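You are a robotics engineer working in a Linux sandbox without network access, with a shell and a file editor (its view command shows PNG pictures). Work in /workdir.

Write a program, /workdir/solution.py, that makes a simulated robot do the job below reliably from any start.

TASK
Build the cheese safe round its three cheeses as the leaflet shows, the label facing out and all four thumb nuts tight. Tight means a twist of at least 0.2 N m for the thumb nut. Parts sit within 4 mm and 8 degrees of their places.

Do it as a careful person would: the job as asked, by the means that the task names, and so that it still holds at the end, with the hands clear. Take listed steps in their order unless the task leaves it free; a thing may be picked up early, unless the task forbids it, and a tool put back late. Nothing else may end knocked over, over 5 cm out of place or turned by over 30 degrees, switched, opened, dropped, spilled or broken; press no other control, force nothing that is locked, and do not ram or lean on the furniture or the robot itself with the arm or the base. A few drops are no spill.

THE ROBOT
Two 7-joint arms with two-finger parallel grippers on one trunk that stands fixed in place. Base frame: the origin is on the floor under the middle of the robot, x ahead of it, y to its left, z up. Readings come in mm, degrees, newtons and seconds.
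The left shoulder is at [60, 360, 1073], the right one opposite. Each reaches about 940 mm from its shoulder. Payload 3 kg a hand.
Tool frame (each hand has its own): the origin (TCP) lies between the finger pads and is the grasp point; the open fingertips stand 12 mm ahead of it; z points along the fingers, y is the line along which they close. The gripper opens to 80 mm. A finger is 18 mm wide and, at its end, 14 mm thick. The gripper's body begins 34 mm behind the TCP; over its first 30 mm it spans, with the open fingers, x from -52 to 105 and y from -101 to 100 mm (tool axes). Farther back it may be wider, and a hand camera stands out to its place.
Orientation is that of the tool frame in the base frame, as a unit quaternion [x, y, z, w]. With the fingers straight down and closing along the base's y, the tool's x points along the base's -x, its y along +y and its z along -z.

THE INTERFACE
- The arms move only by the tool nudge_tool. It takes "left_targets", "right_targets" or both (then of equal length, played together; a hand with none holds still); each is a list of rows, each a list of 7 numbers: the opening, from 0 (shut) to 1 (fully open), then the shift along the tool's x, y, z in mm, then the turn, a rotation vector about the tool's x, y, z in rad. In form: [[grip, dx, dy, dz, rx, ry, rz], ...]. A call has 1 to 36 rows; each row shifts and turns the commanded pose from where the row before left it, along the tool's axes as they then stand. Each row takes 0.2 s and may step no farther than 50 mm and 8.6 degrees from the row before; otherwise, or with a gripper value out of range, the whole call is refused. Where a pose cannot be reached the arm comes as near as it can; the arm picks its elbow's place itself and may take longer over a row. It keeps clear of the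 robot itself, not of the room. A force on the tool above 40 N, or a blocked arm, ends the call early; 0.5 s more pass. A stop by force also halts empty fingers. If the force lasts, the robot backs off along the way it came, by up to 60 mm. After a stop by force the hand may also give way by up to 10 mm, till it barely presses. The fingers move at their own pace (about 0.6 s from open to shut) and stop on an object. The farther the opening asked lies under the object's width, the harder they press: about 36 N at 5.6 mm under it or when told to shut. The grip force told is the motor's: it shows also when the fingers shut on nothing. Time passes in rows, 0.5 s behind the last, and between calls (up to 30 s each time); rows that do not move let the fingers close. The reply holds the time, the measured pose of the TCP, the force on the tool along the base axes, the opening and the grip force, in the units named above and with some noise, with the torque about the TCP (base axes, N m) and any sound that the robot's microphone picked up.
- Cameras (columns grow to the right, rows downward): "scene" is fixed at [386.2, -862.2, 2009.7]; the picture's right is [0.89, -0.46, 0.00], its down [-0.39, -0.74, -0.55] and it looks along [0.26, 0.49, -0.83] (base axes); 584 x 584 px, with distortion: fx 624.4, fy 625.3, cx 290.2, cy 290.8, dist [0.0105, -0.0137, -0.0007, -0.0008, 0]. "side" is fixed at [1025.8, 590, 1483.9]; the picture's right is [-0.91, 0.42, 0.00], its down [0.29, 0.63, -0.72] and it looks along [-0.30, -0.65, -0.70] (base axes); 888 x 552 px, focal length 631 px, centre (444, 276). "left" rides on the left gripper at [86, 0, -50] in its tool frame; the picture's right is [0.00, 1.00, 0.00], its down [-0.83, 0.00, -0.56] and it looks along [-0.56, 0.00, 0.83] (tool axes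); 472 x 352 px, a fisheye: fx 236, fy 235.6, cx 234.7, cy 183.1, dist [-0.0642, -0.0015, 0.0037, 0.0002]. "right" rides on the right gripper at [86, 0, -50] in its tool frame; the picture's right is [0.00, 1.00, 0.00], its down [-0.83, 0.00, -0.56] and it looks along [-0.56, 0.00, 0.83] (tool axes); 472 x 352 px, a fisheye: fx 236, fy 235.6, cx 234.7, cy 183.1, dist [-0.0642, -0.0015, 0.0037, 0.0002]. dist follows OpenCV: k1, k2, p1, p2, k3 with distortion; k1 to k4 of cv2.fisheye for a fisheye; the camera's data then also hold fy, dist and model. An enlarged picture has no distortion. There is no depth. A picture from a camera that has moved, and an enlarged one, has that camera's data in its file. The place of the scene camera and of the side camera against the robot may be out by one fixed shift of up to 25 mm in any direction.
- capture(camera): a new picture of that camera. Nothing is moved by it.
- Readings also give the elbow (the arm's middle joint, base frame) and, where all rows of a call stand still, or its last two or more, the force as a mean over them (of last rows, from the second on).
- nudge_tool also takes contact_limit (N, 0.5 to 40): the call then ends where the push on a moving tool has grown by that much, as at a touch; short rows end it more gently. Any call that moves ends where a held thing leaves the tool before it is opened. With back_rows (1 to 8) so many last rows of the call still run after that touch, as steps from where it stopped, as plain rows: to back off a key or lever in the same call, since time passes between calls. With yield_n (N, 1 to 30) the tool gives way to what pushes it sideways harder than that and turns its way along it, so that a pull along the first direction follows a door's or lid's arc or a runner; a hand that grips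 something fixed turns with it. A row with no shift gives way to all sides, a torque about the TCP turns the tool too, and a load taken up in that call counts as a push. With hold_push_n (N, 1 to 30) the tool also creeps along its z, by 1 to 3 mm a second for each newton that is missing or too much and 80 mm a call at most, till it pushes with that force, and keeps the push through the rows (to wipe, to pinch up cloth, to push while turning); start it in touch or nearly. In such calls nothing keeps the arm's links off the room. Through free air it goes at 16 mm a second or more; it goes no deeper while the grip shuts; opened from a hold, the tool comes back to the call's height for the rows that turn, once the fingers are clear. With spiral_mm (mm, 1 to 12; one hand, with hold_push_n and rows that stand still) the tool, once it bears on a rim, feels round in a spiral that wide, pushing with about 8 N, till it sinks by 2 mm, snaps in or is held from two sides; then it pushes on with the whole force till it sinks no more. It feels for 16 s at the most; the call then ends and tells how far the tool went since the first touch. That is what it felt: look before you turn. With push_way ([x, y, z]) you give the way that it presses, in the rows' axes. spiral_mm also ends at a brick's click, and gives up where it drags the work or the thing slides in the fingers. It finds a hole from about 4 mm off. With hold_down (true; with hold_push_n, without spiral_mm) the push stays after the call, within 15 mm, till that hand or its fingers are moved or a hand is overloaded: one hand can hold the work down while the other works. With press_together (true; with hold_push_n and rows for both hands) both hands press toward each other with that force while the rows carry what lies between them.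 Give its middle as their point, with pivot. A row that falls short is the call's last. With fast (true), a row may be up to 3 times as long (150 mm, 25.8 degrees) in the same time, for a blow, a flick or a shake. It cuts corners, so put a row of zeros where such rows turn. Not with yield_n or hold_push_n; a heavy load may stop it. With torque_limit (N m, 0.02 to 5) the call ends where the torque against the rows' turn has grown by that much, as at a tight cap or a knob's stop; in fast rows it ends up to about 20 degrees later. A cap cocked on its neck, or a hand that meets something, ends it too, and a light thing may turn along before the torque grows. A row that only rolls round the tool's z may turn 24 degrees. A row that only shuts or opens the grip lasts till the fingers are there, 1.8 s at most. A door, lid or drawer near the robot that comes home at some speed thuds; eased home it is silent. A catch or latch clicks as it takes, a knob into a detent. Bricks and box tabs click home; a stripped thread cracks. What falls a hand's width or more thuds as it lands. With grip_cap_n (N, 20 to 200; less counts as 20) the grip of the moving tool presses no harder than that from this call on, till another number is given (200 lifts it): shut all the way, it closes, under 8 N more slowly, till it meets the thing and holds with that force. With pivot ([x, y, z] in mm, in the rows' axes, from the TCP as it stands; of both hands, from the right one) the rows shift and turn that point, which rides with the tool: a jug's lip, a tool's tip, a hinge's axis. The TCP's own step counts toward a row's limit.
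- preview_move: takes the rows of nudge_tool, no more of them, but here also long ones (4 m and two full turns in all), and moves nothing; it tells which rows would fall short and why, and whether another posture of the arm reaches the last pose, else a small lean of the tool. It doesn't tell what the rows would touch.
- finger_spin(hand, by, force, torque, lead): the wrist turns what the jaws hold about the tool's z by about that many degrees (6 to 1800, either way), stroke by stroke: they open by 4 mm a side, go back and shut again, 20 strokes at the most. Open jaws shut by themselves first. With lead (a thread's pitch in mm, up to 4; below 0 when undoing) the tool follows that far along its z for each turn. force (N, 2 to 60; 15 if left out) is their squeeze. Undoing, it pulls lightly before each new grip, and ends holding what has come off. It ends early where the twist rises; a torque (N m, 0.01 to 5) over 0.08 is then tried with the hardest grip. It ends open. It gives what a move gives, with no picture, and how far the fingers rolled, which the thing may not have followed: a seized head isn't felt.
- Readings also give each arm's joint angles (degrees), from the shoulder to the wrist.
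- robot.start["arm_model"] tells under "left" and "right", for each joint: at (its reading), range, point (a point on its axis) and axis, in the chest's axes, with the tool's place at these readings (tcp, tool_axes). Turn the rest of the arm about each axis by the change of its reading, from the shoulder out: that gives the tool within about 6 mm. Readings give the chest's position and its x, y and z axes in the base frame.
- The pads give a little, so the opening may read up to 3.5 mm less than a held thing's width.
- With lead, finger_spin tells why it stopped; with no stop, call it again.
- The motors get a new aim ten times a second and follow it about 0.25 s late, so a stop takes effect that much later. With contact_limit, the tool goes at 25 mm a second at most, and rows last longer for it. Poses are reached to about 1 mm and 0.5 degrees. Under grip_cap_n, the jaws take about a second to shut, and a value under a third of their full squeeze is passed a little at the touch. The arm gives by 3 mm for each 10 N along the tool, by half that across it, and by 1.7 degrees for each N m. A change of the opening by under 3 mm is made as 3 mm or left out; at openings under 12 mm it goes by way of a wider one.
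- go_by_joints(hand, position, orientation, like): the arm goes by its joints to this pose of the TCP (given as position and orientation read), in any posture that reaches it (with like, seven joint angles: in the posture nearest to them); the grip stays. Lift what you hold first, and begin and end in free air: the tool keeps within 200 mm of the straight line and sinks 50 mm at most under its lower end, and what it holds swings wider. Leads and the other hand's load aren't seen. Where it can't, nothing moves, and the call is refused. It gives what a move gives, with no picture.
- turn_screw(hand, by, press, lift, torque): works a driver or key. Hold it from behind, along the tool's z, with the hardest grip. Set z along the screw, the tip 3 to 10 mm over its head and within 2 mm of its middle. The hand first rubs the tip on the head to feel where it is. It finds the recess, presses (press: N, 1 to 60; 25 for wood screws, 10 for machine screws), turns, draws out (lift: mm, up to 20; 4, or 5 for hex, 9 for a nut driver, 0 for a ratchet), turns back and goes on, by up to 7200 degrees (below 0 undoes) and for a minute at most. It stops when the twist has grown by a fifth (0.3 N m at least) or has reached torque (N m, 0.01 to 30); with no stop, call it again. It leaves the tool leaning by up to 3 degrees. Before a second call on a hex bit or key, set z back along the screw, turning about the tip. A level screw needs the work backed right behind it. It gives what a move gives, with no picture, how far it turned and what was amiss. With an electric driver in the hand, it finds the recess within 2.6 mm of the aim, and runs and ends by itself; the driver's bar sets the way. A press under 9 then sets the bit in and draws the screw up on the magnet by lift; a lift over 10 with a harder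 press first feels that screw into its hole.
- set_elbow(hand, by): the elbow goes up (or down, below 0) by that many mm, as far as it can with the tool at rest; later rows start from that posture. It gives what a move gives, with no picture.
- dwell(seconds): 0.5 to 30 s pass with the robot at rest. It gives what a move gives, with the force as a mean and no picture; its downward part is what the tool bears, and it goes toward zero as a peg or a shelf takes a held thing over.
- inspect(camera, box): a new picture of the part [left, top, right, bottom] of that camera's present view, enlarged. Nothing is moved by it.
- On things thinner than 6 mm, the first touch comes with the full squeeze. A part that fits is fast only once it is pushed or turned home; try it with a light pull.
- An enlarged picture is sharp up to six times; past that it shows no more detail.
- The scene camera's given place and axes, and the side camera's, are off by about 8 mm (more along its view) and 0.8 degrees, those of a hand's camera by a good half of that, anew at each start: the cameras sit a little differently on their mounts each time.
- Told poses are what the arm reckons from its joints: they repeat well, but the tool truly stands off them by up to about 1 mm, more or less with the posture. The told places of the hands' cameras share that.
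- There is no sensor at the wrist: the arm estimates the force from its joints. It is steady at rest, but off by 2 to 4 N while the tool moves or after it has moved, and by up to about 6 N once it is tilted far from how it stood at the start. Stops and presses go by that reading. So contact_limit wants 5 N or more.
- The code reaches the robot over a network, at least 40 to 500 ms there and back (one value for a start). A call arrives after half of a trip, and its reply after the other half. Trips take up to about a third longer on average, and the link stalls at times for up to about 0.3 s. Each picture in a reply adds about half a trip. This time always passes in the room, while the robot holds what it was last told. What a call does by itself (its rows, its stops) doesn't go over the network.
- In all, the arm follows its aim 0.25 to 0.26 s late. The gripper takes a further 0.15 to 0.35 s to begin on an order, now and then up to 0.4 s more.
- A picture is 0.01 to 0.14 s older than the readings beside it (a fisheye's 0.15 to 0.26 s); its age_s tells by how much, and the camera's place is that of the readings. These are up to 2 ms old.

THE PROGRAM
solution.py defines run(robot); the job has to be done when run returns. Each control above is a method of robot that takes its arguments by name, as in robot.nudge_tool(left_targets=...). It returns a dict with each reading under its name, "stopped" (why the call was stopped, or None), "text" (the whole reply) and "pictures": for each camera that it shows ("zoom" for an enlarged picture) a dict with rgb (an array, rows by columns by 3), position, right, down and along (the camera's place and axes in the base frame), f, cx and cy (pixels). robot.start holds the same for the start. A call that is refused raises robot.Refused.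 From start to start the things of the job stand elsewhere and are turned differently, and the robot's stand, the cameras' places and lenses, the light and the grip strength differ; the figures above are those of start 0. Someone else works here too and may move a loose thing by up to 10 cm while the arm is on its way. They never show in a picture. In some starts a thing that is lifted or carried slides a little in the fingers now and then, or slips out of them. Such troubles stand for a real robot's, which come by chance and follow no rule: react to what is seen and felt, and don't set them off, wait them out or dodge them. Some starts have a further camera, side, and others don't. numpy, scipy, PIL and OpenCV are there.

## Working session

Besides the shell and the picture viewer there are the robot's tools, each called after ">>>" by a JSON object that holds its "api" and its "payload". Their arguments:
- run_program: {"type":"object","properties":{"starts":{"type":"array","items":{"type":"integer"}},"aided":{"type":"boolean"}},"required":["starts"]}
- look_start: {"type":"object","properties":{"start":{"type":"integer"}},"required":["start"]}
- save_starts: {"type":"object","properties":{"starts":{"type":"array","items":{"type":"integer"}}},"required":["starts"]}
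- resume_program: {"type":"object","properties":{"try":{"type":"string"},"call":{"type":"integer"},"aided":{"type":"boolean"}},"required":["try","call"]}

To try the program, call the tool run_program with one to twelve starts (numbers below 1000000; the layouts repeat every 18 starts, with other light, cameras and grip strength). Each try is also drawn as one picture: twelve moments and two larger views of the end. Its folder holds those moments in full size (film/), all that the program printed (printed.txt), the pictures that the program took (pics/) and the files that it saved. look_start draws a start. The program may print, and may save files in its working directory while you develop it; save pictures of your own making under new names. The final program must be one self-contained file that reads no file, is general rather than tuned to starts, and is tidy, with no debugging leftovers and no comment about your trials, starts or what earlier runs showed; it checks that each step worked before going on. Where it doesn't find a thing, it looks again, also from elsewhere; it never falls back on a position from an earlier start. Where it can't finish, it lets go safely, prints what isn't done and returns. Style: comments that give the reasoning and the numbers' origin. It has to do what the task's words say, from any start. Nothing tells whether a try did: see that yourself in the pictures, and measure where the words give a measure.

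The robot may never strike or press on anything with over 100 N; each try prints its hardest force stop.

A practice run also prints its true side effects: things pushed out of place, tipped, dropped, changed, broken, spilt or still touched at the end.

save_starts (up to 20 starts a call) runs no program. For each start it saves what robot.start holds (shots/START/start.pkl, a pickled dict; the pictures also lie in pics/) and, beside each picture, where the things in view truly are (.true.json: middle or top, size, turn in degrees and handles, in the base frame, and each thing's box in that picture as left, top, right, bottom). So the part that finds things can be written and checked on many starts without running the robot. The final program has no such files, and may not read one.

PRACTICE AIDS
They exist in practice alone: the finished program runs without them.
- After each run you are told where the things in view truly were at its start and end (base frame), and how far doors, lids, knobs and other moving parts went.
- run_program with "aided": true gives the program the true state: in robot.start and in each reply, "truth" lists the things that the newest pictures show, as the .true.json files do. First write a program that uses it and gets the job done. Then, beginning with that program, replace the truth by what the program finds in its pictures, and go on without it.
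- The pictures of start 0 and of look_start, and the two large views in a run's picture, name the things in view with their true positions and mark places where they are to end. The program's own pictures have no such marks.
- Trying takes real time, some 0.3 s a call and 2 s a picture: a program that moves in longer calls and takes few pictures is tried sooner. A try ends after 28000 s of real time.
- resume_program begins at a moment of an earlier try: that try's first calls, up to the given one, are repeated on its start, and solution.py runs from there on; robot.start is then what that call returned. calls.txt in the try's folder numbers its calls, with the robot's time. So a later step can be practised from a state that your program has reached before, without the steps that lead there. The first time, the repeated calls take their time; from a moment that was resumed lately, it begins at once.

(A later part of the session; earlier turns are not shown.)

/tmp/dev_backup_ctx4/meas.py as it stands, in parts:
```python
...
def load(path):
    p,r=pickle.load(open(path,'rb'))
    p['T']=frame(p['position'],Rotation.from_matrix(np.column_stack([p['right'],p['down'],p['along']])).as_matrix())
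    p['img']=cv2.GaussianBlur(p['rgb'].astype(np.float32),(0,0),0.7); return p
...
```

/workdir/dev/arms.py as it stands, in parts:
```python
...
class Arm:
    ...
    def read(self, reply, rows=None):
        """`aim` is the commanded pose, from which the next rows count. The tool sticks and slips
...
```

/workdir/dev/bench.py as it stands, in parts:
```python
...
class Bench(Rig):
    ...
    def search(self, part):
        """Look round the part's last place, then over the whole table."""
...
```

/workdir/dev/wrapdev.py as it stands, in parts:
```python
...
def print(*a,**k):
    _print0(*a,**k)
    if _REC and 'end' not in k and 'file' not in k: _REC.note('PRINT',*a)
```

```bash
cd /workdir; python3 -c "
import json
t=json.load(open('shots/0/pics/000_scene.true.json'))
print(json.dumps(t)[:3500])"; cat runs/014_start20/printed.txt; echo; dev/lg 014_start20 17 30 150 | cut -c1-170 | sed -n '1,22p;50,90p'
```

```text
{"time_s": 0.0, "things": [{"name": "cheese safe base", "centre": [801.0, -130.0, 823.0], "size": [236.0, 186.0, 166.0], "yaw": -88.0, "tilt": 0, "foot_top_z": [740.0, 906.0], "box": [249, 214, 365, 350]}, {"name": "grooved post", "centre": [770.0, 196.0, 805.0], "size": [26.0, 26.0, 130.0], "yaw": -58.0, "tilt": 0, "foot_top_z": [740.0, 870.0], "box": [226, 170, 243, 211]}, {"name": "grooved post", "centre": [627.0, 131.0, 805.0], "size": [26.0, 26.0, 130.0], "yaw": 57.0, "tilt": 0, "foot_top_z": [740.0, 870.0], "box": [184, 209, 203, 251]}, {"name": "grooved post", "centre": [747.0, 125.0, 805.0], "size": [26.0, 26.0, 130.0], "yaw": -6.0, "tilt": 0, "foot_top_z": [740.0, 870.0], "box": [230, 192, 247, 236]}, {"name": "grooved post", "centre": [639.0, 236.0, 805.0], "size": [26.0, 26.0, 130.0], "yaw": -154.0, "tilt": 0, "foot_top_z": [740.0, 870.0],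 "box": [171, 178, 191, 222]}, {"name": "slatted rack", "centre": [616.0, -448.0, 754.0], "size": [172.0, 90.0, 28.0], "yaw": -92.0, "tilt": 0, "foot_top_z": [740.0, 768.0], "box": [263, 397, 338, 492]}, {"name": "goat cheese", "centre": [641.0, -193.0, 763.0], "size": [45.0, 45.0, 31.0], "yaw": -89.0, "tilt": 0, "foot_top_z": [748.0, 779.0], "box": [246, 329, 267, 350]}, {"name": "ashed cheese", "centre": [642.0, -268.0, 772.0], "size": [44.0, 44.0, 48.0], "yaw": -89.0, "tilt": 0, "foot_top_z": [748.0, 796.0], "box": [263, 354, 282, 377]}, {"name": "washed cheese", "centre": [639.0, -118.0, 766.0], "size": [44.0, 44.0, 36.0], "yaw": -89.0, "tilt": 0, "foot_top_z": [748.0, 784.0], "box": [233, 303, 251, 325]}, {"name": "long gauze panel", "centre": [864.0, 286.0, 810.0], "size": [174.0, 6.0, 123.0], "yaw": 9.0, "tilt": 0, "foot_top_z": [748.0, 871.0], "box": [223, 126, 280, 181]}, {"name": "short gauze panel", "centre": [872.0, 235.0, 810.0], "size": [124.0, 6.0, 123.0], "yaw": 9.0, "tilt": 0, "foot_top_z": [748.0, 871.0], "box": [242, 141, 285, 195]}, {"name": "short gauze panel", "centre": [880.0, 184.0, 810.0], "size": [124.0, 6.0, 123.0], "yaw": 9.0, "tilt": 0, "foot_top_z": [748.0, 871.0], "box": [254, 153, 296, 207]}, {"name": "labelled gauze panel", "centre": [888.0, 127.0, 810.0], "size": [174.0, 17.0, 123.0], "yaw": 9.0, "tilt": 0, "foot_top_z": [748.0, 871.0], "box": [258, 160, 316, 223]}, {"name": "cheese safe roof", "centre": [832.0, -442.0, 757.0], "size": [236.0, 186.0, 34.0], "yaw": -101.0, "tilt": 0, "foot_top_z": [740.0, 774.0], "box": [327, 340, 448, 461]}, {"name": "thumb nut", "centre": [620.0, -21.0, 749.0], "size": [25.0, 25.0, 18.0], "yaw": -112.0, "tilt": 0, "foot_top_z": [740.0, 758.0], "box": [213, 285, 224, 296]}, {"name": "thumb nut", "centre":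 [599.0, 32.0, 749.0], "size": [25.0, 25.0, 18.0], "yaw": -76.0, "tilt": 0, "foot_top_z": [740.0, 758.0], "box": [196, 272, 207, 283]}]}
0 look round 18; Starting the step again: stopped in row 6 (right hand): the held thing left the tool; the commanded pose is now the measured one.
1 clear the roof out of the way 57; 2 bring the base within reach 0; 3 rack 21; 4 slide the base to the work place 16; 5 goat cheese 23; 6 ashed cheese 20; 7 washed cheese 23; 8 post 1 34; 9 post 2 59; 10 post 3 54; 11 post 4 48; 12 long panel 53; 13 short panel 57; 14 short panel 58; 15 labelled panel 53; 16 roof 32; Starting the step again: stopped in row 4 (right hand): the held thing left the tool; the commanded pose is now the measured one.
Starting the step again: stopped in row 11 (right hand): the held thing left the tool; the commanded pose is now the measured one.
17 nut 1 235; Starting the step again: the nut can't be made out from close by.

FAILED nut 2 Failure('the nut is not to be found')

[409 624] ===== 17 nut 1
[410 628] play r14 [591.4 100.4 801.3 270. -0.08 -0.24] w38.1 g0.1 F[ 0.3 0.8 -0.7] 
[411 628] fit nut sup 0.80 d [ 1.35 1.09 0.04 -0. 0. -0. ] at [593.69 100.7 739.96 -0. 0. ]
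[412 629] play r1 [593.1 100.8 776. 270. -0.24 -0.08] w38.1 g0.1 F[-0.1 1.9 0.4] 
[413 631] play r6 [593.7 100.2 754.9 270. -0.08 -0.24] w38.1 g0.0 F[-0.1 0.5 0.3] CL7 
[414 632] play r1 [593.6 100.3 755.2 270. -0.08 0.24] w24.4 g28.1 F[0.3 0.4 0.3] 
[415 633] play r1 [593.6 100.9 769.9 270. -0. 0.32] w24.4 g28.1 F[ 1.9 1.4 -0.7] 
[416 635] stopped nudge_tool stopped in row 4 (right hand): the held thing left the tool; the commanded pose is now the measured one
[416 635] play r22 [594.2 101. 905.8 270. -0. 0.16] w0.0 g21.7 F[ 0. -0.1 0.4] thud
[416 635] PRINT Starting the step again: stopped in row 4 (right hand): the held thing left the tool; the commanded pose is now the measured one.
[417 636] play l2 [ 639.8 470.4 1019.8 180. 0.11 0.23] w19.2 g0.1 F[ 1.1 -1.9 0.3] r2 [594.2 101.2 905.8 270. 0.08 0.08] w0.0 g22.1 F[-0.2 0.3 0.2] th
[418 637] play r1 [594.2 101.1 905.8 270. 0.08 0.08] w38.1 g0.1 F[-0.2 0.3 0.2] 
[419 642] play l23 [ 643.9 109.1 1010.7 9.18 -0.11 0.12] w79.9 g0.0 F[ 1.1 -1.4 -0.9] r16 [ 630.1 -540.6 1019.9 180.11 -0. -0.23] w38.1 g0.1 F[ 0.2 -0
[421 646] play l14 [ 577.8 148.3 1010.9 109.22 -0.19 -0.13] w79.9 g0.1 F[ 0.4 -2.1 0.6] 
[423 650] play l14 [ 550.4 77.7 1011. 209.43 -0.03 -0.11] w79.9 g0.1 F[ 0. -1.5 0.4] 
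[424 650] fit nut sup 0.88 d [-0.66 -0.54 0. -0. -0. -0. ] at [699.57 71.02 740. 0. 0. ]
[425 654] play r16 [699.9 70.1 799.2 179.89 0.11 -0.11] w38.1 g0.0 F[ 0.1 -0.4 0. ] l10 [ 640.8 469.9 1019.1 179.89 0.11 0.23] w79.9 g0.1 F[-0.2 -0.4 
[426 654] fit nut sup 0.00 d [0. 0. 0. 0. 0. 0.] at [ 699.57 71.02 740. -180. 0. ]
[427 660] play l23 [ 748.2 80.1 1009.5 10.55 0.12 0.1 ] w79.9 g0.1 F[-0.7 -1.2 -0.5] r16 [ 631. -540.2 1020.4 180. 0.11 0.23] w38.1 g0.0 F[0.1 0.9 0.4
[429 664] play l14 [ 682.7 118.1 1010.3 110.78 -0.09 -0.07] w79.9 g0.0 F[ 1.7 -0.9 -0.2] 
[431 668] play l14 [ 656.6 45.2 1010.1 210.74 0.36 0.02] w79.9 g0.1 F[ 0.4 -2.1 0.1] 
[432 668] fit nut sup 0.72 d [ 0.41 -2.07 -0.05 0. -0. 0. ] at [683.98 -15.05 739.95 0. 0. ]
[460 718] play r1 [ 641.5 -133.8 958.7 266.6 -0.32 -0.01] w38.1 g0.0 F[-0.1 -0.1 -0.3] 
[461 723] play r17 [ 599.1 -106.3 1010.1 146.17 -0.11 -0.03] w79.9 g0.1 F[0.1 0.3 0.3] 
[463 726] play r14 [ 622.2 -179.4 1009.7 246.49 -0.09 -0.35] w79.9 g0.0 F[-0.2 1.9 0.4] 
[465 730] play r14 [ 690.1 -146.2 1009.8 346.45 0.15 -0.33] w79.9 g0.0 F[ 0. -0.9 0.4] 
[466 730] fit nut sup 0.72 d [-0.52 -0.81 -0.1 -0. -0. -0. ] at [ 691.24 -262.64 739.9 -0. 0. ]
[468 740] play r39 [ 691.3 -262.8 800.1 90. 0.16 0. ] w38.5 g0.0 F[-0.4 1. -1.9] 
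[469 740] fit nut sup 0.91 d [-0.79 0.17 0.04 0. -0. -0. ] at [ 692.03 -262.81 739.94 180. 0. ]
[470 741] play r1 [ 692.5 -262.4 775.2 90. 0.24 -0.08] w38.5 g0.1 F[-0.6 0. 1.4] 
[471 743] play r6 [ 691.1 -262.5 754.7 90. -0.32 0. ] w38.5 g0.0 F[-0.6 -0.6 1.2] CL7 
[472 744] play r1 [ 691. -262.5 754.8 90. -0.32 0. ] w24.1 g27.6 F[-0.9 -0.5 1.2] 
[473 745] play r1 [ 691.6 -263.4 769.1 90. -0.32 0. ] w24.1 g27.9 F[-1. 0.3 -2.1] 
[474 751] play r27 [ 740.6 -543.1 942.6 259.45 -0.25 0.06] w24.1 g27.8 F[-0.8 0.5 -1.2] 
[475 751] hold nut sup 0.71 d(tool) [-0. -0.26 0.69 0. 0. 0. ] at [-0.22 -0.26 15.55 0. 0.32 0. ]
[476 751] fit roof sup 0.74 d [ 0.02 -0.03 0.12 -0.03 0.01 0.05] at [ 679.8 -442.34 884.12 -95.02 0.03]
[477 753] play r2 [ 740.6 -543.1 944.2 259.86 -0.34 0.13] w24.1 g27.6 F[ 0. 1.6 -1.2] 
[479 756] play r13 [ 741.8 -544. 944.1 350.24 -0.22 -0.13] w24.1 g28.1 F[-0.7 -0.6 -1.1] 
[480 756] fit rod end sup 1.00 d [-0.84 0.49 -0. -0. -0. -0. ] at [ 741.7 -542.29 906.12 -95.02 0. ]
[481 758] play r2 [ 741.6 -542.4 924.2 350.13 -0.22 -0.13] w24.1 g28.3 F[ 0.4 1.4 -0.4] 
[482 760] STOP
[482 760] play r10 [ 741.6 -542.3 919.2 350.13 -0.33 -0.14] w24.1 g27.4 F[0.1 1.3 0.3] CL6 
[483 764] play r14 [ 741.9 -543.1 918. 70.05 0.14 0.6 ] w24.1 g27.5 F[ 0.4 -0.1 -0.4] 
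[484 765] play r4 [ 741.8 -542.8 914.7 70.21 -0.02 0.57] w24.1 g27.8 F[ 0.6 0.5 -0.8] CL6 
[485 770] play r15 [ 742.1 -542.2 914.1 350.02 -0. 0. ] w24.4 g16.8 F[ 0. -0.4 1. ] 
[486 774] play r13 [ 742. -542.2 913.4 69.8 0.16 0.03] w24.4 g16.6 F[-0.3 -0.6 1. ] {'torque_limit': 0.25} 
[487 779] play r15 [ 742.6 -542.5 914. 350.24 0.11 0.01] w24.1 g16.5 F[2.8 1.2 2.5] 
[488 782] play r13 [ 742.1 -541.9 913.2 69.8 0.07 0.09] w24.1 g16.4 F[-0.6 2.4 2.8] {'torque_limit': 0.25} 
[489 788] play r15 [ 742.1 -542.6 911.9 350.13 0.33 0.14] w24.4 g16.6 F[-0.2 -0.2 0.7] 
[490 791] play r13 [ 742. -542. 911.2 70.05 -0.16 -0.03] w24.1 g16.2 F[ 0.5 -0.2 -0.8] {'torque_limit': 0.25} 
[491 796] play r15 [ 742.1 -542.6 912.2 350.13 0.12 -0.1 ] w24.4 g17.1 F[-0.5 0.8 -0.7] 
[492 798] stopped nudge_tool stopped in row 6 (right hand): the torque grew by the amount asked; the commanded pose is now the measured one
[492 798] play r13 [ 741.9 -542.9 912. 280.23 -0.01 -0.16] w24.4 g16.7 F[-1.1 -0.6 1.4] {'torque_limit': 0.25} 
[493 800] play r1 [ 741.9 -542.9 912. 279.98 -0.01 -0.16] w24.4 g27.7 F[-0.8 0.6 0.3] 
[495 812] play r54 [ 742. -542.4 911.4 69.64 -0. 0. ] w24.4 g27.1 F[-0.8 4.1 0.4] {'torque_limit': 0.4} 
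[496 816] play r15 [ 742.2 -542.9 910.9 349.79 0.13 -0.22] w24.1 g28.5 F[0.6 0.9 0.5] 
[498 832] play r71 [ 742. -542.4 910.1 69.89 -0.07 -0.09] w23.7 g27.3 F[-0.5 3.6 1.1] {'torque_limit': 0.4} 
[499 836] play r15 [ 742. -543. 910.5 349.79 -0.25 0.21] w24.1 g27.8 F[-1. 1.7 -0.5] 
[501 856] stopped nudge_tool stopped in row 31 (right hand): the torque grew by the amount asked; the commanded pose is now the measured on
[501 856] play r71 [ 741.9 -542.8 909.8 88.38 0.16 0. ] w24.1 g27.5 F[0.5 0.2 0.6] {'torque_limit': 0.4} 
[502 858] play r1 [ 741.9 -542.8 909.8 88.38 0.24 0.08] w38.1 g0.0 F[-0.4 0.6 0.6] 
[503 859] play r2 [ 741.8 -542.9 955.3 88.38 0.16 0. ] w38.1 g0.1 F[-0.5 1.1 -0.7] 
[504 859] fit roof sup 0.88 d [ 1.52 0.62 -0.18 0. 0.04 -0.53] at [ 680.21 -443.89 883.82 -95.55 0.04]
```

```bash
cd /workdir; dev/lg 014_start20 17 30 150 | cut -c1-170 | sed -n '22,50p'; echo ...; dev/lg 014_start20 18 30 150 | cut -c1-170 | head -60; ls runs/014_start20/ov | sed -n '/^04[0-9]/p' | tr '\n' ' '; grep 'fit nut' runs/014_start20/log.txt | head -8
```

```text
[432 668] fit nut sup 0.72 d [ 0.41 -2.07 -0.05 0. -0. 0. ] at [683.98 -15.05 739.95 0. 0. ]
[433 672] play r18 [684.8 -14.7 800.9 270.16 0.08 0.08] w38.1 g0.0 F[-0.7 1. -1.3] l11 [ 639.5 470. 1020.8 180.23 -0.11 0. ] w79.9 g0.0 F[ 0.4 -0.5 0.
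[434 672] fit nut sup 0.00 d [0. 0. 0. 0. 0. 0.] at [ 683.98 -15.05 739.95 -180. 0. ]
[435 676] play r16 [ 639.7 6.8 1010.5 153.87 0.05 -0.22] w79.9 g0.0 F[-0.4 -0.5 -0.4] 
[437 680] play r14 [ 670.9 -63.2 1010.3 253.99 0.02 -0.16] w79.9 g0.1 F[1. 0.8 0.9] 
[439 684] play r14 [ 733.5 -20.8 1010.3 353.93 -0. 0. ] w79.9 g0.1 F[-2. -1. -0.1] 
[440 684] fit nut sup 0.75 d [-1.27 -0.16 -0.01 -0. 0. 0. ] at [610.71 -1.21 739.94 0. 0. ]
[441 687] play r12 [611.1 -1.3 800.5 269.84 0.08 0.08] w38.1 g0.1 F[-0.6 1.7 0.6] 
[442 687] fit nut sup 0.00 d [0. 0. 0. 0. 0. 0.] at [ 610.71 -1.21 739.94 -180. 0. ]
[443 691] play r15 [ 563.8 17.7 1010.7 157.99 0.02 -0.11] w79.9 g0.0 F[-0.1 0.4 -0.9] 
[445 695] play r14 [ 601. -50.1 1010. 258.23 0.02 -0.16] w79.9 g0.0 F[0.5 2.2 0.7] 
[447 699] play r14 [ 660.1 -2.9 1010.4 358.28 0.23 0.12] w79.9 g0.0 F[-1.1 -0.1 -0.1] 
[448 699] fit nut sup 0.00 d [0. 0. 0. 0. 0. 0.] at [610.71 -1.21 739.94 0. 0. ]
[448 699] fit nut sup 0.00 d [0. 0. 0. 0. 0. 0.] at [684.71 -15.21 739.94 0. 0. ]
[448 699] fit nut sup 0.90 d [ 0.63 0.7 -0.02 -0. 0. -0. ] at [699.34 69.49 739.92 -0. 0. ]
[449 703] play r13 [699. 69. 799.9 269.84 0.16 -0.32] w37.7 g0.1 F[-0.3 -0.4 0. ] 
[450 703] fit nut sup 0.62 d [-0.19 -0.45 -0. 0. -0. -0. ] at [699.52 69.94 739.92 180. 0. ]
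[451 704] play r1 [699.7 70. 775.4 269.92 0.16 0.32] w37.7 g0.1 F[ 0.3 -0.1 0.7] 
[452 706] play r6 [699.3 69.9 754.2 270.32 -0.08 -0.08] w37.7 g0.0 F[-0.1 1.5 -0.3] CL7 
[453 707] play r1 [699.2 70. 754.4 270.32 -0.08 -0.08] w24.1 g27.7 F[-0.3 1.4 -0.4] 
[454 708] play r1 [699.1 69.6 768.8 270.32 -0.08 -0.08] w24.1 g27.4 F[ 0.2 1.5 -1. ] 
[455 712] play r19 [ 739.9 -542.5 942.6 259.86 0.16 0.01] w24.1 g28.0 F[ 0.5 0.9 -0.5] 
[456 712] hold nut sup 0.98 d(tool) [-0. -0.26 -1.94 0. 0. -0. ] at [ 0.08 -0.26 12.54 0. 0.08 -0. ]
[457 712] fit roof sup 0.76 d [ 0.48 0.02 0.03 -0.01 -0. -0.13] at [ 679.84 -442.32 884.03 -95.08 0.01]
[458 716] stopped nudge_tool stopped in row 11 (right hand): the held thing left the tool; the commanded pose is now the measured one
[458 716] play r22 [ 641.5 -133.7 958.8 266.68 -0.32 -0.01] w0.0 g21.7 F[ 0.1 -0.3 -0.1] thud
[458 716] PRINT Starting the step again: stopped in row 11 (right hand): the held thing left the tool; the commanded pose is now the measured one.
[459 717] play l2 [ 639.9 469.7 1021. 180.23 -0.11 0. ] w79.9 g0.1 F[ 1.7 -0.8 -0.9] r2 [ 641.5 -133.8 958.7 266.6 -0.32 -0.01] w0.0 g22.3 F[ 0. -0.2 
[460 718] play r1 [ 641.5 -133.8 958.7 266.6 -0.32 -0.01] w38.1 g0.0 F[-0.1 -0.1 -0.3] 
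...
[505 859] ===== 18 nut 2
[506 863] play r13 [ 629.8 -539.9 1019.9 179.77 0.23 0.23] w38.1 g0.1 F[ 1.6 0.2 -0.4] 
[508 869] play r16 [699.8 71. 800.4 254.79 -0.04 0.32] w38.1 g0.1 F[ 0.7 0.2 -0.2] 
[509 869] fit nut sup 0.18 d [ 2.53 3.83 0. -0. -0. 0. ] at [700.87 74.5 739.85 0. 0. ]
[510 874] play l23 [ 746.7 79.8 1010.9 10.44 0.23 -0.02] w79.9 g0.0 F[-0.5 1.4 -1.1] r16 [ 630.9 -540.4 1019.7 179.89 -0. 0.11] w38.1 g0.1 F[-1. 1. -0
[512 878] play l14 [ 680.9 117.1 1010.7 110.78 0.16 -0.03] w79.9 g0.1 F[-0.4 0.4 -0.2] 
[514 882] play l14 [ 654.8 44.9 1010.8 210.27 -0.08 0.14] w79.9 g0.0 F[ 0.5 -1.5 -0.3] 
[515 882] fit nut sup 0.40 d [-1.97 -2.95 0. 0. 0. -0. ] at [682.38 -16.28 739.85 -0. 0. ]
[516 887] play r18 [681.6 -15. 800.1 270.16 0.08 -0.08] w38.1 g0.0 F[-0.1 -0.6 -1.2] l11 [ 639.1 469.6 1019.3 180.11 0.11 0.11] w79.9 g0.0 F[ 1.7 0.3 
[517 887] fit nut sup 0.05 d [-0.05 0.28 0. -0. -0. -0. ] at [682.33 -16. 739.85 -0. 0. ]
[518 891] play r16 [ 637.8 5.4 1010.8 153.87 -0.09 -0.14] w79.9 g0.0 F[ 0.5 -0.5 -0.4] 
[520 895] play r14 [ 668.5 -64.5 1009.6 254.15 -0.14 -0.18] w79.9 g0.1 F[1. 0.9 0.3] 
[522 898] play r14 [ 732. -21.7 1010.1 353.58 0.12 -0.11] w79.9 g0.1 F[-0.5 0.6 -0.2] 
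[523 898] fit nut sup 0.83 d [-0.29 0.55 -0. -0. 0. -0. ] at [684.09 -13.72 739.85 -0. 0. ]
[524 902] play r12 [684.1 -13.6 799.8 269.68 -0. 0.16] w37.7 g0.0 F[ 0.1 -0.3 0.3] 
[525 902] fit nut sup 0.00 d [0. 0. 0. 0. 0. 0.] at [684.09 -13.72 739.85 -0. 0. ]
[526 906] play r16 [ 639.4 7.9 1010.3 154.23 0.14 -0.09] w79.5 g0.1 F[ 0.2 0.4 -0.1] 
[528 910] play r14 [ 670.7 -62.6 1010.1 254.06 0.09 -0.07] w79.5 g0.0 F[-0.8 -0.1 0.7] 
[530 914] play r14 [ 733.8 -18.5 1009.4 354.16 -0.12 0.11] w79.5 g0.0 F[ 0. 0.1 -1.2] 
[531 914] fit nut sup 0.72 d [-1.43 0.12 0.04 0. -0. 0. ] at [610.65 -1.6 739.9 0. 0. ]
[532 917] play r12 [611. -1.4 800. 269.84 0.08 0.08] w38.1 g0.1 F[-0.4 -0.1 0.6] 
[533 917] fit nut sup 0.00 d [0. 0. 0. 0. 0. 0.] at [610.65 -1.6 739.9 0. 0. ]
[534 921] play r15 [ 564.1 17.3 1009.9 158.21 -0.07 -0.25] w79.9 g0.0 F[ 0.4 0.6 -0.7] 
[536 925] play r14 [ 600.3 -51.4 1009.3 258.07 0.11 -0.23] w79.9 g0.0 F[-2. 0.1 -0.4] 
[538 929] play r14 [ 661.1 -3.9 1009.6 358.05 -0.12 0.23] w79.9 g0.0 F[-0.2 -0.6 -0.4] 
[539 929] fit nut sup 0.00 d [0. 0. 0. 0. 0. 0.] at [610.65 -1.6 739.9 0. 0. ]
[539 929] fit nut sup 0.40 d [-0.05 1.29 0. 0. 0. -0. ] at [684.61 -14.31 739.9 -0. 0. ]
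[540 932] play r13 [685.4 -14.9 799.1 269.68 0.32 0. ] w38.5 g0.0 F[-0.2 -0.1 0. ] 
[541 932] fit nut sup 0.00 d [0. 0. 0. 0. 0. 0.] at [684.61 -14.31 739.9 -0. 0. ]
[542 937] play r16 [ 639.7 6.9 1009.2 153.87 -0.03 0.11] w79.5 g0.1 F[ 0.6 0. -0.4] 
[544 940] play r14 [ 670.3 -62. 1009.5 254.31 -0.25 0.05] w79.5 g0.1 F[ 0.6 1.3 -0.3] 
[546 944] play r14 [ 734.8 -19.2 1009.9 353.81 -0.21 -0.36] w79.5 g0.1 F[-0.8 0.3 0.2] 
[547 944] fit nut sup 0.00 d [0. 0. 0. 0. 0. 0.] at [684.61 -14.31 739.9 0. 0. ]
[547 944] fit nut sup 0.00 d [0. 0. 0. 0. 0. 0.] at [808.61 113.69 739.9 0. 0. ]
[547 944] fit nut sup 0.00 d [0. 0. 0. 0. 0. 0.] at [790.61 123.69 739.9 0. 0. ]
[547 944] fit nut sup 0.23 d [ 0.04 -0.21 0. -0. 0. -0. ] at [772.65 123.47 739.9 -0. 0. ]
[548 950] play l8 [ 589.9 250.3 1080.4 180.11 0.11 0.11] w79.9 g0.1 F[0.1 0. 0.2] r24 [ 609.5 -260.5 1078.7 180.11 -0.23 -0.23] w79.5 g0.2 F[ 0.5 0.9 
[551 954] play l9 [ 659.8 -20. 1020.2 180.11 0.11 0.11] w79.9 g0.1 F[-0.6 0.8 1.2] r11 [ 740.7 -329.4 1010.4 110.11 0.03 0.16] w79.5 g0.1 F[-1.1 0.4 0
[554 958] play l14 [ 720.5 89.7 1011. 89.84 0.24 0.08] w79.9 g0.1 F[ 0.2 -0.1 1. ] r11 [ 679.6 -480.4 1009.4 180. -0. -0.11] w79.5 g0.0 F[ 0.9 -0.2 0.
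[557 962] play l8 [ 720.3 330.1 1009.5 109.7 -0.25 -0.04] w79.9 g0.1 F[ 1. 0. -0.1] r14 [ 760.3 -330.4 1009.6 269.92 0.08 0.08] w79.5 g0.1 F[-0.3 0.4 
[559 962] fit nut sup 0.00 d [0. 0. 0. 0. 0. 0.] at [684. -14. 739.9 0. 0. ]
[559 962] fit nut sup 0.64 d [-0.74 -0.11 -0. 0. -0. -0. ] at [611.26 -2.11 739.9 -0. 0. ]
[559 962] PRINT Starting the step again: the nut can't be made out from close by.
[560 964] play l2 [ 720.3 330. 1009.5 109.7 -0.16 0.03] w79.9 g0.0 F[ 1. 0. -0.1] r2 [ 760.2 -330.4 1009.6 269.92 0.08 0.08] w79.5 g0.1 F[-0.3 0.4 0. 
[561 968] play r13 [611.3 -1.8 800.3 180. 0.11 0. ] w38.5 g0.1 F[0.7 0.5 0.2] l10 [ 639.3 470.3 1020.4 180.23 -0.11 0. ] w79.9 g0.0 F[ 0.7 -0.6 -1.2] 
[562 968] fit nut sup 0.00 d [0. 0. 0. 0. 0. 0.] at [611.26 -2.11 739.9 -0. 0. ]
[563 970] play r6 [ 564.5 15.2 1010. 158.1 -0.07 -0.25] w79.9 g0.1 F[-0.7 0.3 -0.5] 
[565 974] play r14 [ 600.1 -50.6 1009.6 258.23 -0. 0. ] w79.9 g0.1 F[-1.1 0.5 0.6] 
[567 978] play r14 [ 661.7 -3.9 1009.4 357.82 -0.22 -0.35] w79.9 g0.0 F[ 0.1 -0.5 0. ] 
[568 978] fit nut sup 0.00 d [0. 0. 0. 0. 0. 0.] at [685.26 -14.11 739.9 -0. 0. ]
[569 984] play l8 [ 590.2 249.3 1080.1 180.23 -0.11 -0.11] w79.9 g0.1 F[ 0.3 -1. -2.5] r25 [ 609.7 -259.9 1080.4 180.23 -0.34 -0.23] w79.9 g0.2 F[0.3 
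[572 987] play l9 [ 660.1 -20.3 1019.7 180.23 -0.11 0. ] w79.9 g0.0 F[ 0.3 -0.9 -0.1] r11 [ 740.2 -329.9 1009.8 110.11 -0.16 0.03] w79.9 g0.1 F[-0.7 1
[575 991] play l14 [ 721.2 89.7 1010. 89.84 0.16 0.32] w79.9 g0.1 F[ 1. -2.1 -0.1] r11 [ 680. -479.6 1010.1 179.77 0. -0.11] w79.9 g0.0 F[1.2 0.6 0.1]
[578 995] play l8 [ 720.4 329.7 1009.3 109.79 0.16 -0.03] w79.9 g0.1 F[ 1. -0.4 -0.9] r14 [ 760. -330.1 1009.9 269.92 0.24 -0.24] w79.9 g0.1 F[-1.6 0.
[580 995] fit nut sup 0.76 d [ 0.44 -0.36 -0. 0. -0. -0. ] at [684.44 -14.36 739.89 -0. 0. ]
[581 1001] play r10 [683.4 -14.3 800.3 270.16 -0.16 0.16] w37.7 g0.1 F[ 0.2 0.8 -1.1] l10 [ 639.7 470.4 1019.4 180. 0.23 0.23] w79.9 g0.1 F[ 1. -0.1 0
[582 1001] fit nut sup 0.00 d [0. 0. 0. 0. 0. 0.] at [684.44 -14.36 739.89 -0. 0. ]
[583 1005] play r16 [ 639.1 7. 1010.2 153.98 -0.11 -0.03] w79.9 g0.2 F[ 0.5 1.5 -0.4] 
[585 1009] play r14 [ 670.3 -62.2 1010.5 254.15 0.07 0.09] w79.9 g0.0 F[-0.3 0.4 -0.3] 
[587 1012] play r14 [ 734.7 -19.4 1010.3 354.04 -0.22 -0.13] w79.9 g0.0 F[-0.7 -0.2 -0.1] 
0401_hold_roof.jpg 0404_hold_roof.jpg 0409_roof.jpg 0411_nut.jpg 0424_nut.jpg 0426_nut.jpg 0432_nut.jpg 0434_nut.jpg 0440_nut.jpg 0442_nut.jpg 0448_nut.jpg 0450_nut.jpg 0456_hold_nut.jpg 0457_roof.jpg 0466_nut.jpg 0469_nut.jpg 0475_hold_nut.jpg 0476_roof.jpg 0480_rod.jpg [20 18]   fit nut  sup 0.93 d [-1.65 -0.39 -0.08  0.   -0.   -0.  ] at [592.35  99.61 739.92  -0.     0.01]
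[20 18]   fit nut  sup 0.90 d [ 0.35 -1.33 -0.15  0.   -0.    0.  ] at [698.35  70.67 739.85   0.     0.  ]
[20 18]   fit nut  sup 0.83 d [-2.12  0.25 -0.02  0.   -0.01 -0.  ] at [609.88  -1.75 739.98  -0.     0.01]
[20 18]   fit nut  sup 0.81 d [-0.56  0.84 -0.16 -0.   -0.    0.  ] at [683.44 -15.16 739.84   0.     0.  ]
[411 628]   fit nut  sup 0.80 d [ 1.35  1.09  0.04 -0.    0.   -0.  ] at [593.69 100.7  739.96  -0.     0.  ]
[424 650]   fit nut  sup 0.88 d [-0.66 -0.54  0.   -0.   -0.   -0.  ] at [699.57  71.02 740.     0.     0.  ]
[426 654]   fit nut  sup 0.00 d [0. 0. 0. 0. 0. 0.] at [ 699.57   71.02  740.   -180.      0.  ]
[432 668]   fit nut  sup 0.72 d [ 0.41 -2.07 -0.05  0.   -0.    0.  ] at [683.98 -15.05 739.95   0.     0.  ]
```

```bash
cd /workdir; for s in 19 21 22 23; do cat runs/014_start$s/printed.txt | tr '\n' ' ' | sed 's/Starting the step again//g' | cut -c1-900; echo; done; dev/lg 014_start19 10 11 130 | head -70
```

```text
0 look round 20; 1 clear the roof out of the way 35; 2 bring the base within reach 0; 3 rack 25; 4 slide the base to the work place 22; 5 goat cheese 24; 6 ashed cheese 27; 7 washed cheese 25; 8 post 1 53; 9 post 2 68; : the post doesn't go in. 10 post 3 148; 11 post 4 56; 12 long panel 56; 13 short panel 60; 14 short panel 62; 15 labelled panel 57; 16 roof 34; 17 nut 1 114; 18 nut 2 110; : stopped in row 13 (right hand): the held thing left the tool; the commanded pose is now the measured one. : the nut can't be made out from close by. : the nut can't be made out from close by. : the nut can't be made out from close by. : the nut can't be made out from close by. : the nut can't be made out from close by.  FAILED nut 3 Failure('it went wrong six times') 

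0 look round 16; 1 clear the roof out of the way 30; 2 bring the base within reach 14; 3 rack 28; 4 slide the base to the work place 16; 5 goat cheese 19; 6 ashed cheese 24; 7 washed cheese 19; 8 post 1 48; 9 post 2 34; 10 post 3 49; 11 post 4 56; 12 long panel 59; 13 short panel 60; 14 short panel 52; 15 labelled panel 57; 16 roof 31; : the nut doesn't come tight. 17 nut 1 183; 18 nut 2 111; : the nut doesn't come tight. 19 nut 3 152; : the nut doesn't come tight. 20 nut 4 168; DONE 1230 

0 look round 19; 1 clear the roof out of the way 33; 2 bring the base within reach 0; 3 rack 23; 4 slide the base to the work place 17; 8 post 1 43; 9 post 2 54; 10 post 3 44; 11 post 4 52; 16 roof 30; : the nut doesn't come tight. 17 nut 1 165; : the nut doesn't come tight. 18 nut 2 183; : the nut doesn't sit right. 19 nut 3 141; 20 nut 4 103; DONE 938 

0 look round 18; 1 clear the roof out of the way 32; 2 bring the base within reach 0; 3 rack 23; 4 slide the base to the work place 16; 8 post 1 54; 9 post 2 53; 10 post 3 53; : the post doesn't go in. 11 post 4 113; 16 roof 28; 17 nut 1 110; : the nut doesn't come tight. 18 nut 2 172; : the nut doesn't come tight. 19 nut 3 188; 20 nut 4 122; DONE 1023 

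[182 298] ===== 10 post 3
[183 305] play l20 [680. 171.9 906.1 31.58 0.14 0.08] w39.1 g0.0 F[ 0.1 -0.3 -2.9] r27 [ 630.1 -540. 1020.1 179.89 0. -0.34] w39.1
[184 305] fit post sup 0.99 d [ 0.42 0.51 -0.41 0.02 -0.02 0.15] at [680.05 172.11 739.25 121.8 0.03]
[185 306] play l1 [679.6 172.6 886. 31.58 0.14 0.08] w39.1 g0.0 F[0.1 0.6 1.1] 
[186 308] play l6 [680. 171.8 860.9 31.58 -0.36 -0.02] w39.1 g0.0 F[ 0.4 0.4 -1.1] CL7 
[187 310] play l1 [679.9 171.7 860.9 31.58 -0.36 -0.02] w26.0 g45.1 F[ 0.3 0.5 -1.1] 
[188 311] play l1 [679.4 172.1 875.1 31.58 -0.47 0.01] w26.0 g45.7 F[ 1. -0.7 -3.1] 
[189 314] play l11 [730.8 -0.3 886.5 104.95 -0.45 -0.35] w26.0 g44.4 F[ 1.3 -0.8 -1.7] 
[190 314] hold post sup 0.99 d(tool) [ 0.05 -0.54 -0.24 0.04 0.25 -0.1 ] at [ 1.69 -0.63 121.4 -0.43 0.49 -90.1 ]
[191 315] play l1 [730.9 -0.6 867.2 105.36 -0.55 -0.42] w26.0 g45.0 F[1.1 1. 0.2] 
[192 317] play l5 [731.4 0.1 860.9 104.95 -0.8 0.11] w26.0 g45.3 F[1.4 0.3 0. ] CL7 
[193 318] play l1 [731. -0.1 860.5 104.95 -0.62 0.25] w39.1 g0.1 F[ 1.7 -0.1 0.3] 
[194 319] play l2 [731. 0.3 906.3 104.95 -0.55 0.15] w39.1 g0.1 F[ 0.3 -1.5 -1.3] 
[195 319] fit post sup 1.00 d [-0.66 -0.56 -0.55 0.06 0.04 -0.08] at [ 730.49 0.71 739.45 -165.08 0.07]
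[196 324] play r15 [730. 0.9 905.2 284.79 0.11 0.23] w39.1 g0.0 F[-0.2 -1.6 -1.3] l12 [ 641.3 470.3 1019.9 180. 0.11 -0.11] w39.1 
[197 324] fit post sup 0.95 d [-0.78 -0.93 -0.46 -0.01 0.01 0.34] at [ 731. 1.81 738.98 -164.74 0.01]
[198 325] play r1 [730.8 1.7 885.7 285.27 -0.18 -0.14] w39.1 g0.2 F[ 0.5 -1.9 -0.7] 
[199 327] play r6 [730.7 1.9 860.7 285.27 0.16 -0.02] w39.1 g0.1 F[ 1.1 -1.7 0.6] CL7 
[200 329] play r1 [730.8 1.9 860.8 285.27 0.16 -0.02] w26.0 g44.7 F[ 1.1 -1.7 0.6] 
[201 330] play r1 [730.6 1.9 874.2 285.27 0.16 -0.02] w26.0 g44.9 F[ 2.6 -1. -3. ] 
[202 336] play r26 [ 824.1 -408.3 1056. 89.11 0.49 -0.16] w26.0 g44.7 F[ 0. 0.1 -0.8] 
[203 336] hold post sup 0.93 d(tool) [-0.59 0.15 -0.89 0.07 -0.06 -0.13] at [ -0.91 0.01 120.92 -0.12 -0.23 89.87]
[204 339] play r7 [ 602.9 -526.5 1040.4 88.54 0.25 -0.24] w26.0 g45.0 F[ 0.3 -1.2 -1.2] 
[205 339] fit base sup 0.81 d [-0.42 0.7 0.49 -0.01 0.02 0.03] at [ 676.94 -433.46 740.49 -91.21 0.02]
[206 341] play r2 [ 605.9 -526.4 1030.8 88.54 0.25 -0.24] w26.0 g45.1 F[ 0.3 0.6 -0.8] 
[207 343] STOP
[207 343] play r8 [ 605.1 -526. 1027.5 88.54 0.25 -0.24] w26.0 g45.2 F[ 0.2 0.5 -1.1] CL6 
[208 344] play r1 [ 605.3 -526.2 1030. 88.54 0.25 -0.24] w26.0 g45.5 F[-0.1 -0.8 -1.2] 
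[209 345] play r2 [ 604.9 -527.1 1030.1 88.54 0.16 0.16] w26.0 g44.7 F[ 0.4 -1.5 -2.2] 
[210 347] play r7 [ 604.5 -527.2 1021.7 88.54 0.16 0.16] w26.0 g45.0 F[ 0.6 -2.4 -1.1] CL6 
[211 354] play r28 [ 604.6 -526.9 886.8 88.54 0.16 0.16] w26.0 g45.2 F[ 0.4 -4.2 -0.1] CL7 
[212 355] play r2 [ 604.5 -526.8 882.7 88.54 0.16 0.16] w26.0 g44.8 F[ 0.6 -1.7 -0.9] 
[213 357] STOP
[213 357] play r8 [ 604.5 -526.9 880.9 88.54 0.16 0.16] w26.0 g44.8 F[ 1.1 -1.8 -1.1] CL6 
[214 358] play r1 [ 604.4 -526.6 883.7 88.54 0.24 0.25] w26.0 g45.2 F[-0.6 -3. -4.1] 
[215 359] play r2 [ 604.7 -526.6 884.4 89.03 0.32 0. ] w26.0 g45.3 F[-1.1 -3.2 -4.4] 
[216 361] STOP
[216 361] play r9 [ 604.9 -526.7 881. 89.11 0.41 -0.08] w26.0 g45.5 F[ 0. -1.8 -2. ] CL6 
[217 362] play r1 [ 604.4 -526.2 883.9 89.03 0.41 -0.08] w26.0 g45.3 F[ 0.5 -4.4 -3.5] 
[218 363] play r2 [ 604.4 -526.2 883.9 88.54 0.41 -0.08] w26.0 g44.4 F[-0.2 -4.5 -2.8] 
[219 364] STOP
[219 364] play r8 [ 604.4 -526.2 881. 88.54 0.41 -0.08] w26.0 g45.2 F[-0.9 -5.1 -0.7] CL6 
[220 365] play r1 [ 604.1 -525.7 883. 88.54 0.41 -0.08] w26.0 g45.2 F[-0.8 -3.5 -3.7] 
[221 367] play r2 [ 604.6 -526.1 884.9 88.54 0.41 -0.08] w26.0 g44.6 F[-2.6 -0.4 -1.3] 
[222 369] STOP
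[222 369] play r9 [ 605.1 -526.8 881.1 88.54 0.41 -0.08] w26.0 g45.1 F[ 0.4 -0.9 -1.2] CL6 
[223 370] play r1 [ 605. -527. 883.8 88.54 0.41 -0.08] w26.0 g44.9 F[-0.6 -1.1 -2.3] 
[224 371] play r2 [ 605. -527.3 883.5 88.54 -0.24 -0.08] w26.0 g45.9 F[-1.1 -0.8 -2.4] 
[225 373] STOP
[225 373] play r8 [ 605.4 -527.2 881.1 88.54 -0.24 -0.25] w26.0 g44.9 F[ 0. -1.4 -1.1] CL6 
[226 374] play r1 [ 605.5 -527.3 884.3 88.54 -0.24 -0.25] w26.0 g45.0 F[-1.1 -1.6 -2.4] 
[227 375] play r2 [ 604.4 -526.8 884. 89.03 0.41 -0.08] w26.0 g44.7 F[ 1.4 -4.2 -1.5] 
[228 377] STOP
[228 377] play r9 [ 604.2 -526.3 880.8 89.03 0.41 -0.08] w26.0 g45.3 F[ 0.3 -2.8 -0.7] CL6 
[229 378] play r1 [ 604.9 -526.1 883.6 89.03 0.41 -0.08] w26.0 g45.5 F[-0.1 -3.5 -2.9] 
[230 379] play r2 [ 605.1 -526.2 883.9 88.54 0.41 -0.08] w26.0 g44.8 F[-2.2 -0.8 -2.4] 
[231 381] STOP
[231 381] play r8 [ 606.2 -526.9 880.9 88.54 0.41 -0.08] w26.0 g45.3 F[ 0.1 -2.1 -1.4] CL6 
[232 382] play r1 [ 605.9 -526.6 883.5 88.54 0.41 -0.08] w26.0 g44.8 F[-1. -3.5 -3.4] 
[233 383] play r2 [ 603.4 -526.2 885. 88.54 -0.08 0.08] w26.0 g45.1 F[ 0.5 -4.1 -2.3] 
[234 385] STOP
[234 385] play r9 [ 604. -526.2 880.9 88.62 -0. 0.16] w26.0 g44.9 F[ 0.9 -1.7 -1.2] CL6 
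[235 386] play r1 [ 603.8 -526.2 883.7 88.62 -0. 0.16] w26.0 g45.1 F[-0.2 -1.5 -1.9] 
[236 387] play r2 [ 604.3 -526. 884.6 88.54 0.41 -0.08] w26.0 g44.6 F[-1.1 -4.3 -1.6] 
[237 389] STOP
[237 389] play r9 [ 604.8 -525.7 880.9 88.54 0.41 -0.08] w26.0 g44.9 F[-0.1 -2.3 -0.4] CL6 
[238 390] play r1 [ 604.7 -525.6 884.2 88.54 0.41 -0.08] w26.0 g45.5 F[-0.7 -3.9 -1.7] 
[239 391] play r2 [ 604.6 -526.9 884. 88.54 0.41 -0.08] w26.0 g44.8 F[-1.6 -1.4 -1.6] 
[240 393] STOP
[240 393] play r8 [ 604.5 -527.2 880.9 88.54 0.57 -0.07] w26.0 g45.1 F[ 0.9 -1.4 -0.2] CL6 
```

```bash
cd /workdir; python3 - <<'E'
import re,glob
for r in sorted(glob.glob('runs/014_*')):
    L=open(r+'/log.txt').read().split('\n'); step=None; out={}
    for i,l in enumerate(L):
        m=re.search(r'===== (\d+) ',l)
        if m: step=int(m[1])
        if step not in (8,9,10,11): continue
        o=out.setdefault(step,[])
        m=re.match(r'\[(\d+) (\d+)\]\s+hold post sup ([\d.]+) d\(tool\) \[(.*?)\] at \[(.*?)\]',l)
        if m: h=[float(x) for x in m[5].split()]; hold=f"H({h[0]:.1f},{h[1]:.1f},{h[2]:.1f}|{h[3]:.2f},{h[4]:.2f})"
        m=re.match(r'\[(\d+) (\d+)\]\s+fit base\s+sup ([\d.]+) d \[(.*?)\] at \[(.*?)\]',l)
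        if m: h=[float(x) for x in m[5].split()]; o.append(f"{hold} B({h[0]:.1f},{h[1]:.1f},{h[2]:.1f},{h[3]:.1f})s{m[3]}")
        m=re.match(r'\[(\d+) (\d+)\] play r\d+ \[(.*?)\].*F\[(.*?)\].*contact_limit.: 6',l)
        if m:
            p=[float(x) for x in m[3].split()]; st='stopped' in L[i-1]
            o.append(('M' if p[2]>1000 else 'S')+('x' if st and p[2]>(1025 if p[2]>1000 else 878.5) else '+'))
        m=re.match(r'\[(\d+) (\d+)\]\s+fit post\s+sup ([\d.]+) d \[(.*?)\] at \[(.*?)\]',l)
        if m and float(m[5].split()[2])>750: o.append('seat d '+' '.join(m[4].split()))
    for s,o in out.items(): print(r[-2:],s,' '.join(o))
E
```

```text
18 8 H(0.4,0.1,121.6|0.51,-0.30) B(687.6,-450.7,740.2,-90.6)s0.93 M+ Sx S+ seat d 1.77 0.25 -1.59 -0.05 -0.43 0.05
18 9 
19 8 H(-1.0,0.3,121.9|-0.15,-0.13) B(675.5,-434.9,739.8,-91.3)s0.78 M+ Sx Sx Sx Sx S+ seat d -0.09 -0.82 -1.02 -0.16 0.03 0.67
19 9 H(-1.4,0.5,121.6|-0.28,0.12) B(676.2,-433.9,740.1,-91.2)s0.83 Mx Mx M+ Sx Sx S+ seat d 2.61 0.31 -1.8 -0.11 -0.4 -0.17
19 10 H(-0.9,0.0,120.9|-0.12,-0.23) B(676.9,-433.5,740.5,-91.2)s0.81 Mx M+ Sx Sx Sx Sx Sx Sx Sx Sx Sx Sx H(-1.4,0.2,121.0|-0.26,-0.19) B(676.9,-432.5,740.2,-91.5)s0.84 M+ Sx Sx Sx Sx Sx S+ seat d -0.85 0.58 -1.46 0.11 -0.12 1.02
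19 11 H(-0.7,0.6,121.9|-0.06,-0.21) B(676.6,-431.5,740.4,-91.7)s0.71 M+ Sx S+ seat d 0.43 0.41 -1.43 -0.06 0.01 0.13
20 8 H(-0.6,-0.7,120.8|0.15,0.04) B(679.8,-440.6,740.1,-94.5)s0.80 M+ S+ seat d -0.39 -1.07 -1.06 0.16 -0.28 -0.16
20 9 H(0.8,-0.9,121.7|0.72,-0.47) B(679.5,-441.3,740.6,-94.5)s0.85 M+ Sx Sx Sx S+ seat d 1.15 0.21 -1.51 0.03 -0.55 -0.2
20 10 H(-1.6,-0.3,120.8|-0.17,-0.24) B(680.4,-441.8,740.1,-94.8)s0.78 M+ S+ seat d 0.45 -0.71 -0.88 0.22 0.13 -0.95
20 11 H(-0.7,-0.2,121.3|0.14,-0.19) B(680.0,-441.4,740.2,-94.8)s0.72 M+ S+ seat d -0.62 0.03 -0.84 -0.01 -0.12 -0.09
21 8 H(1.9,0.3,121.7|-0.12,0.32) B(674.1,-454.3,739.9,-93.5)s0.91 M+ Sx Sx Sx S+ seat d -0.13 0.29 -0.47 0.08 -0.19 0.87
21 9 H(0.3,0.3,121.2|-0.14,0.27) B(673.6,-453.6,740.0,-93.3)s0.93 M+ S+ seat d -0.59 -0.19 -0.61 -0.03 0.1 0.27
21 10 H(0.5,0.5,121.3|-0.24,-0.07) B(674.1,-454.2,740.2,-93.3)s0.86 M+ S+ seat d -0.84 -0.07 -0.53 0.05 0.04 -0.1
21 11 H(0.1,0.1,121.6|0.07,0.11) B(674.0,-453.7,739.9,-93.3)s0.89 M+ Sx Sx S+ seat d -0.21 -1.35 -0.78 -0.57 0.15 0.18
22 8 H(-1.6,-0.0,122.3|0.95,0.00) B(674.5,-446.8,740.0,-90.8)s0.82 M+ Sx Sx S+ seat d 0.01 0.73 -1.11 -0.07 0.05 0.05
22 9 H(-0.6,0.1,120.9|-0.04,-0.04) B(675.0,-446.8,739.1,-90.8)s0.77 Mx M+ Sx Sx Sx Sx S+ seat d -0.21 -0.8 -0.71 -0.02 0.04 0.3
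22 10 H(-0.2,0.6,122.2|-0.22,-0.25) B(674.6,-446.2,739.8,-91.1)s0.79 M+ Sx Sx Sx S+ seat d 0.24 0.76 -0.72 0.57 -0.29 -0.06
22 11 H(-0.1,0.8,121.7|-0.24,-0.41) B(674.8,-446.2,740.0,-90.7)s0.71 M+ S+ seat d 0.82 0.58 -0.99 0.19 0.04 -0.22
23 8 H(-1.0,-0.3,121.9|0.08,-0.12) B(685.5,-435.6,740.7,-94.3)s0.87 M+ Sx Sx Sx Sx Sx S+ seat d 0.42 0.1 -1.02 0.09 -0.2 0.25
23 9 H(0.3,0.3,122.1|0.28,0.22) B(685.6,-435.1,740.5,-94.3)s0.88 M+ S+ seat d 0.19 -0.36 -0.98 0.01 0.01 -0.15
23 10 H(0.1,0.3,121.7|-0.31,0.05) B(685.8,-434.5,740.6,-94.3)s0.91 M+ S+ seat d 0.33 0.32 -1.17 -0.15 0.18 0.27
23 11 H(0.5,-0.0,121.8|-0.15,0.12) B(685.5,-434.6,740.3,-94.2)s0.78 M+ Sx Sx Sx Sx Sx Sx Sx Sx Sx Sx H(0.8,-0.1,121.8|-0.21,0.27) B(684.6,-434.1,740.2,-93.7)s0.68 M+ S+ seat d 0.12 0.46 -0.9 -0.26 0.02 0.2
```

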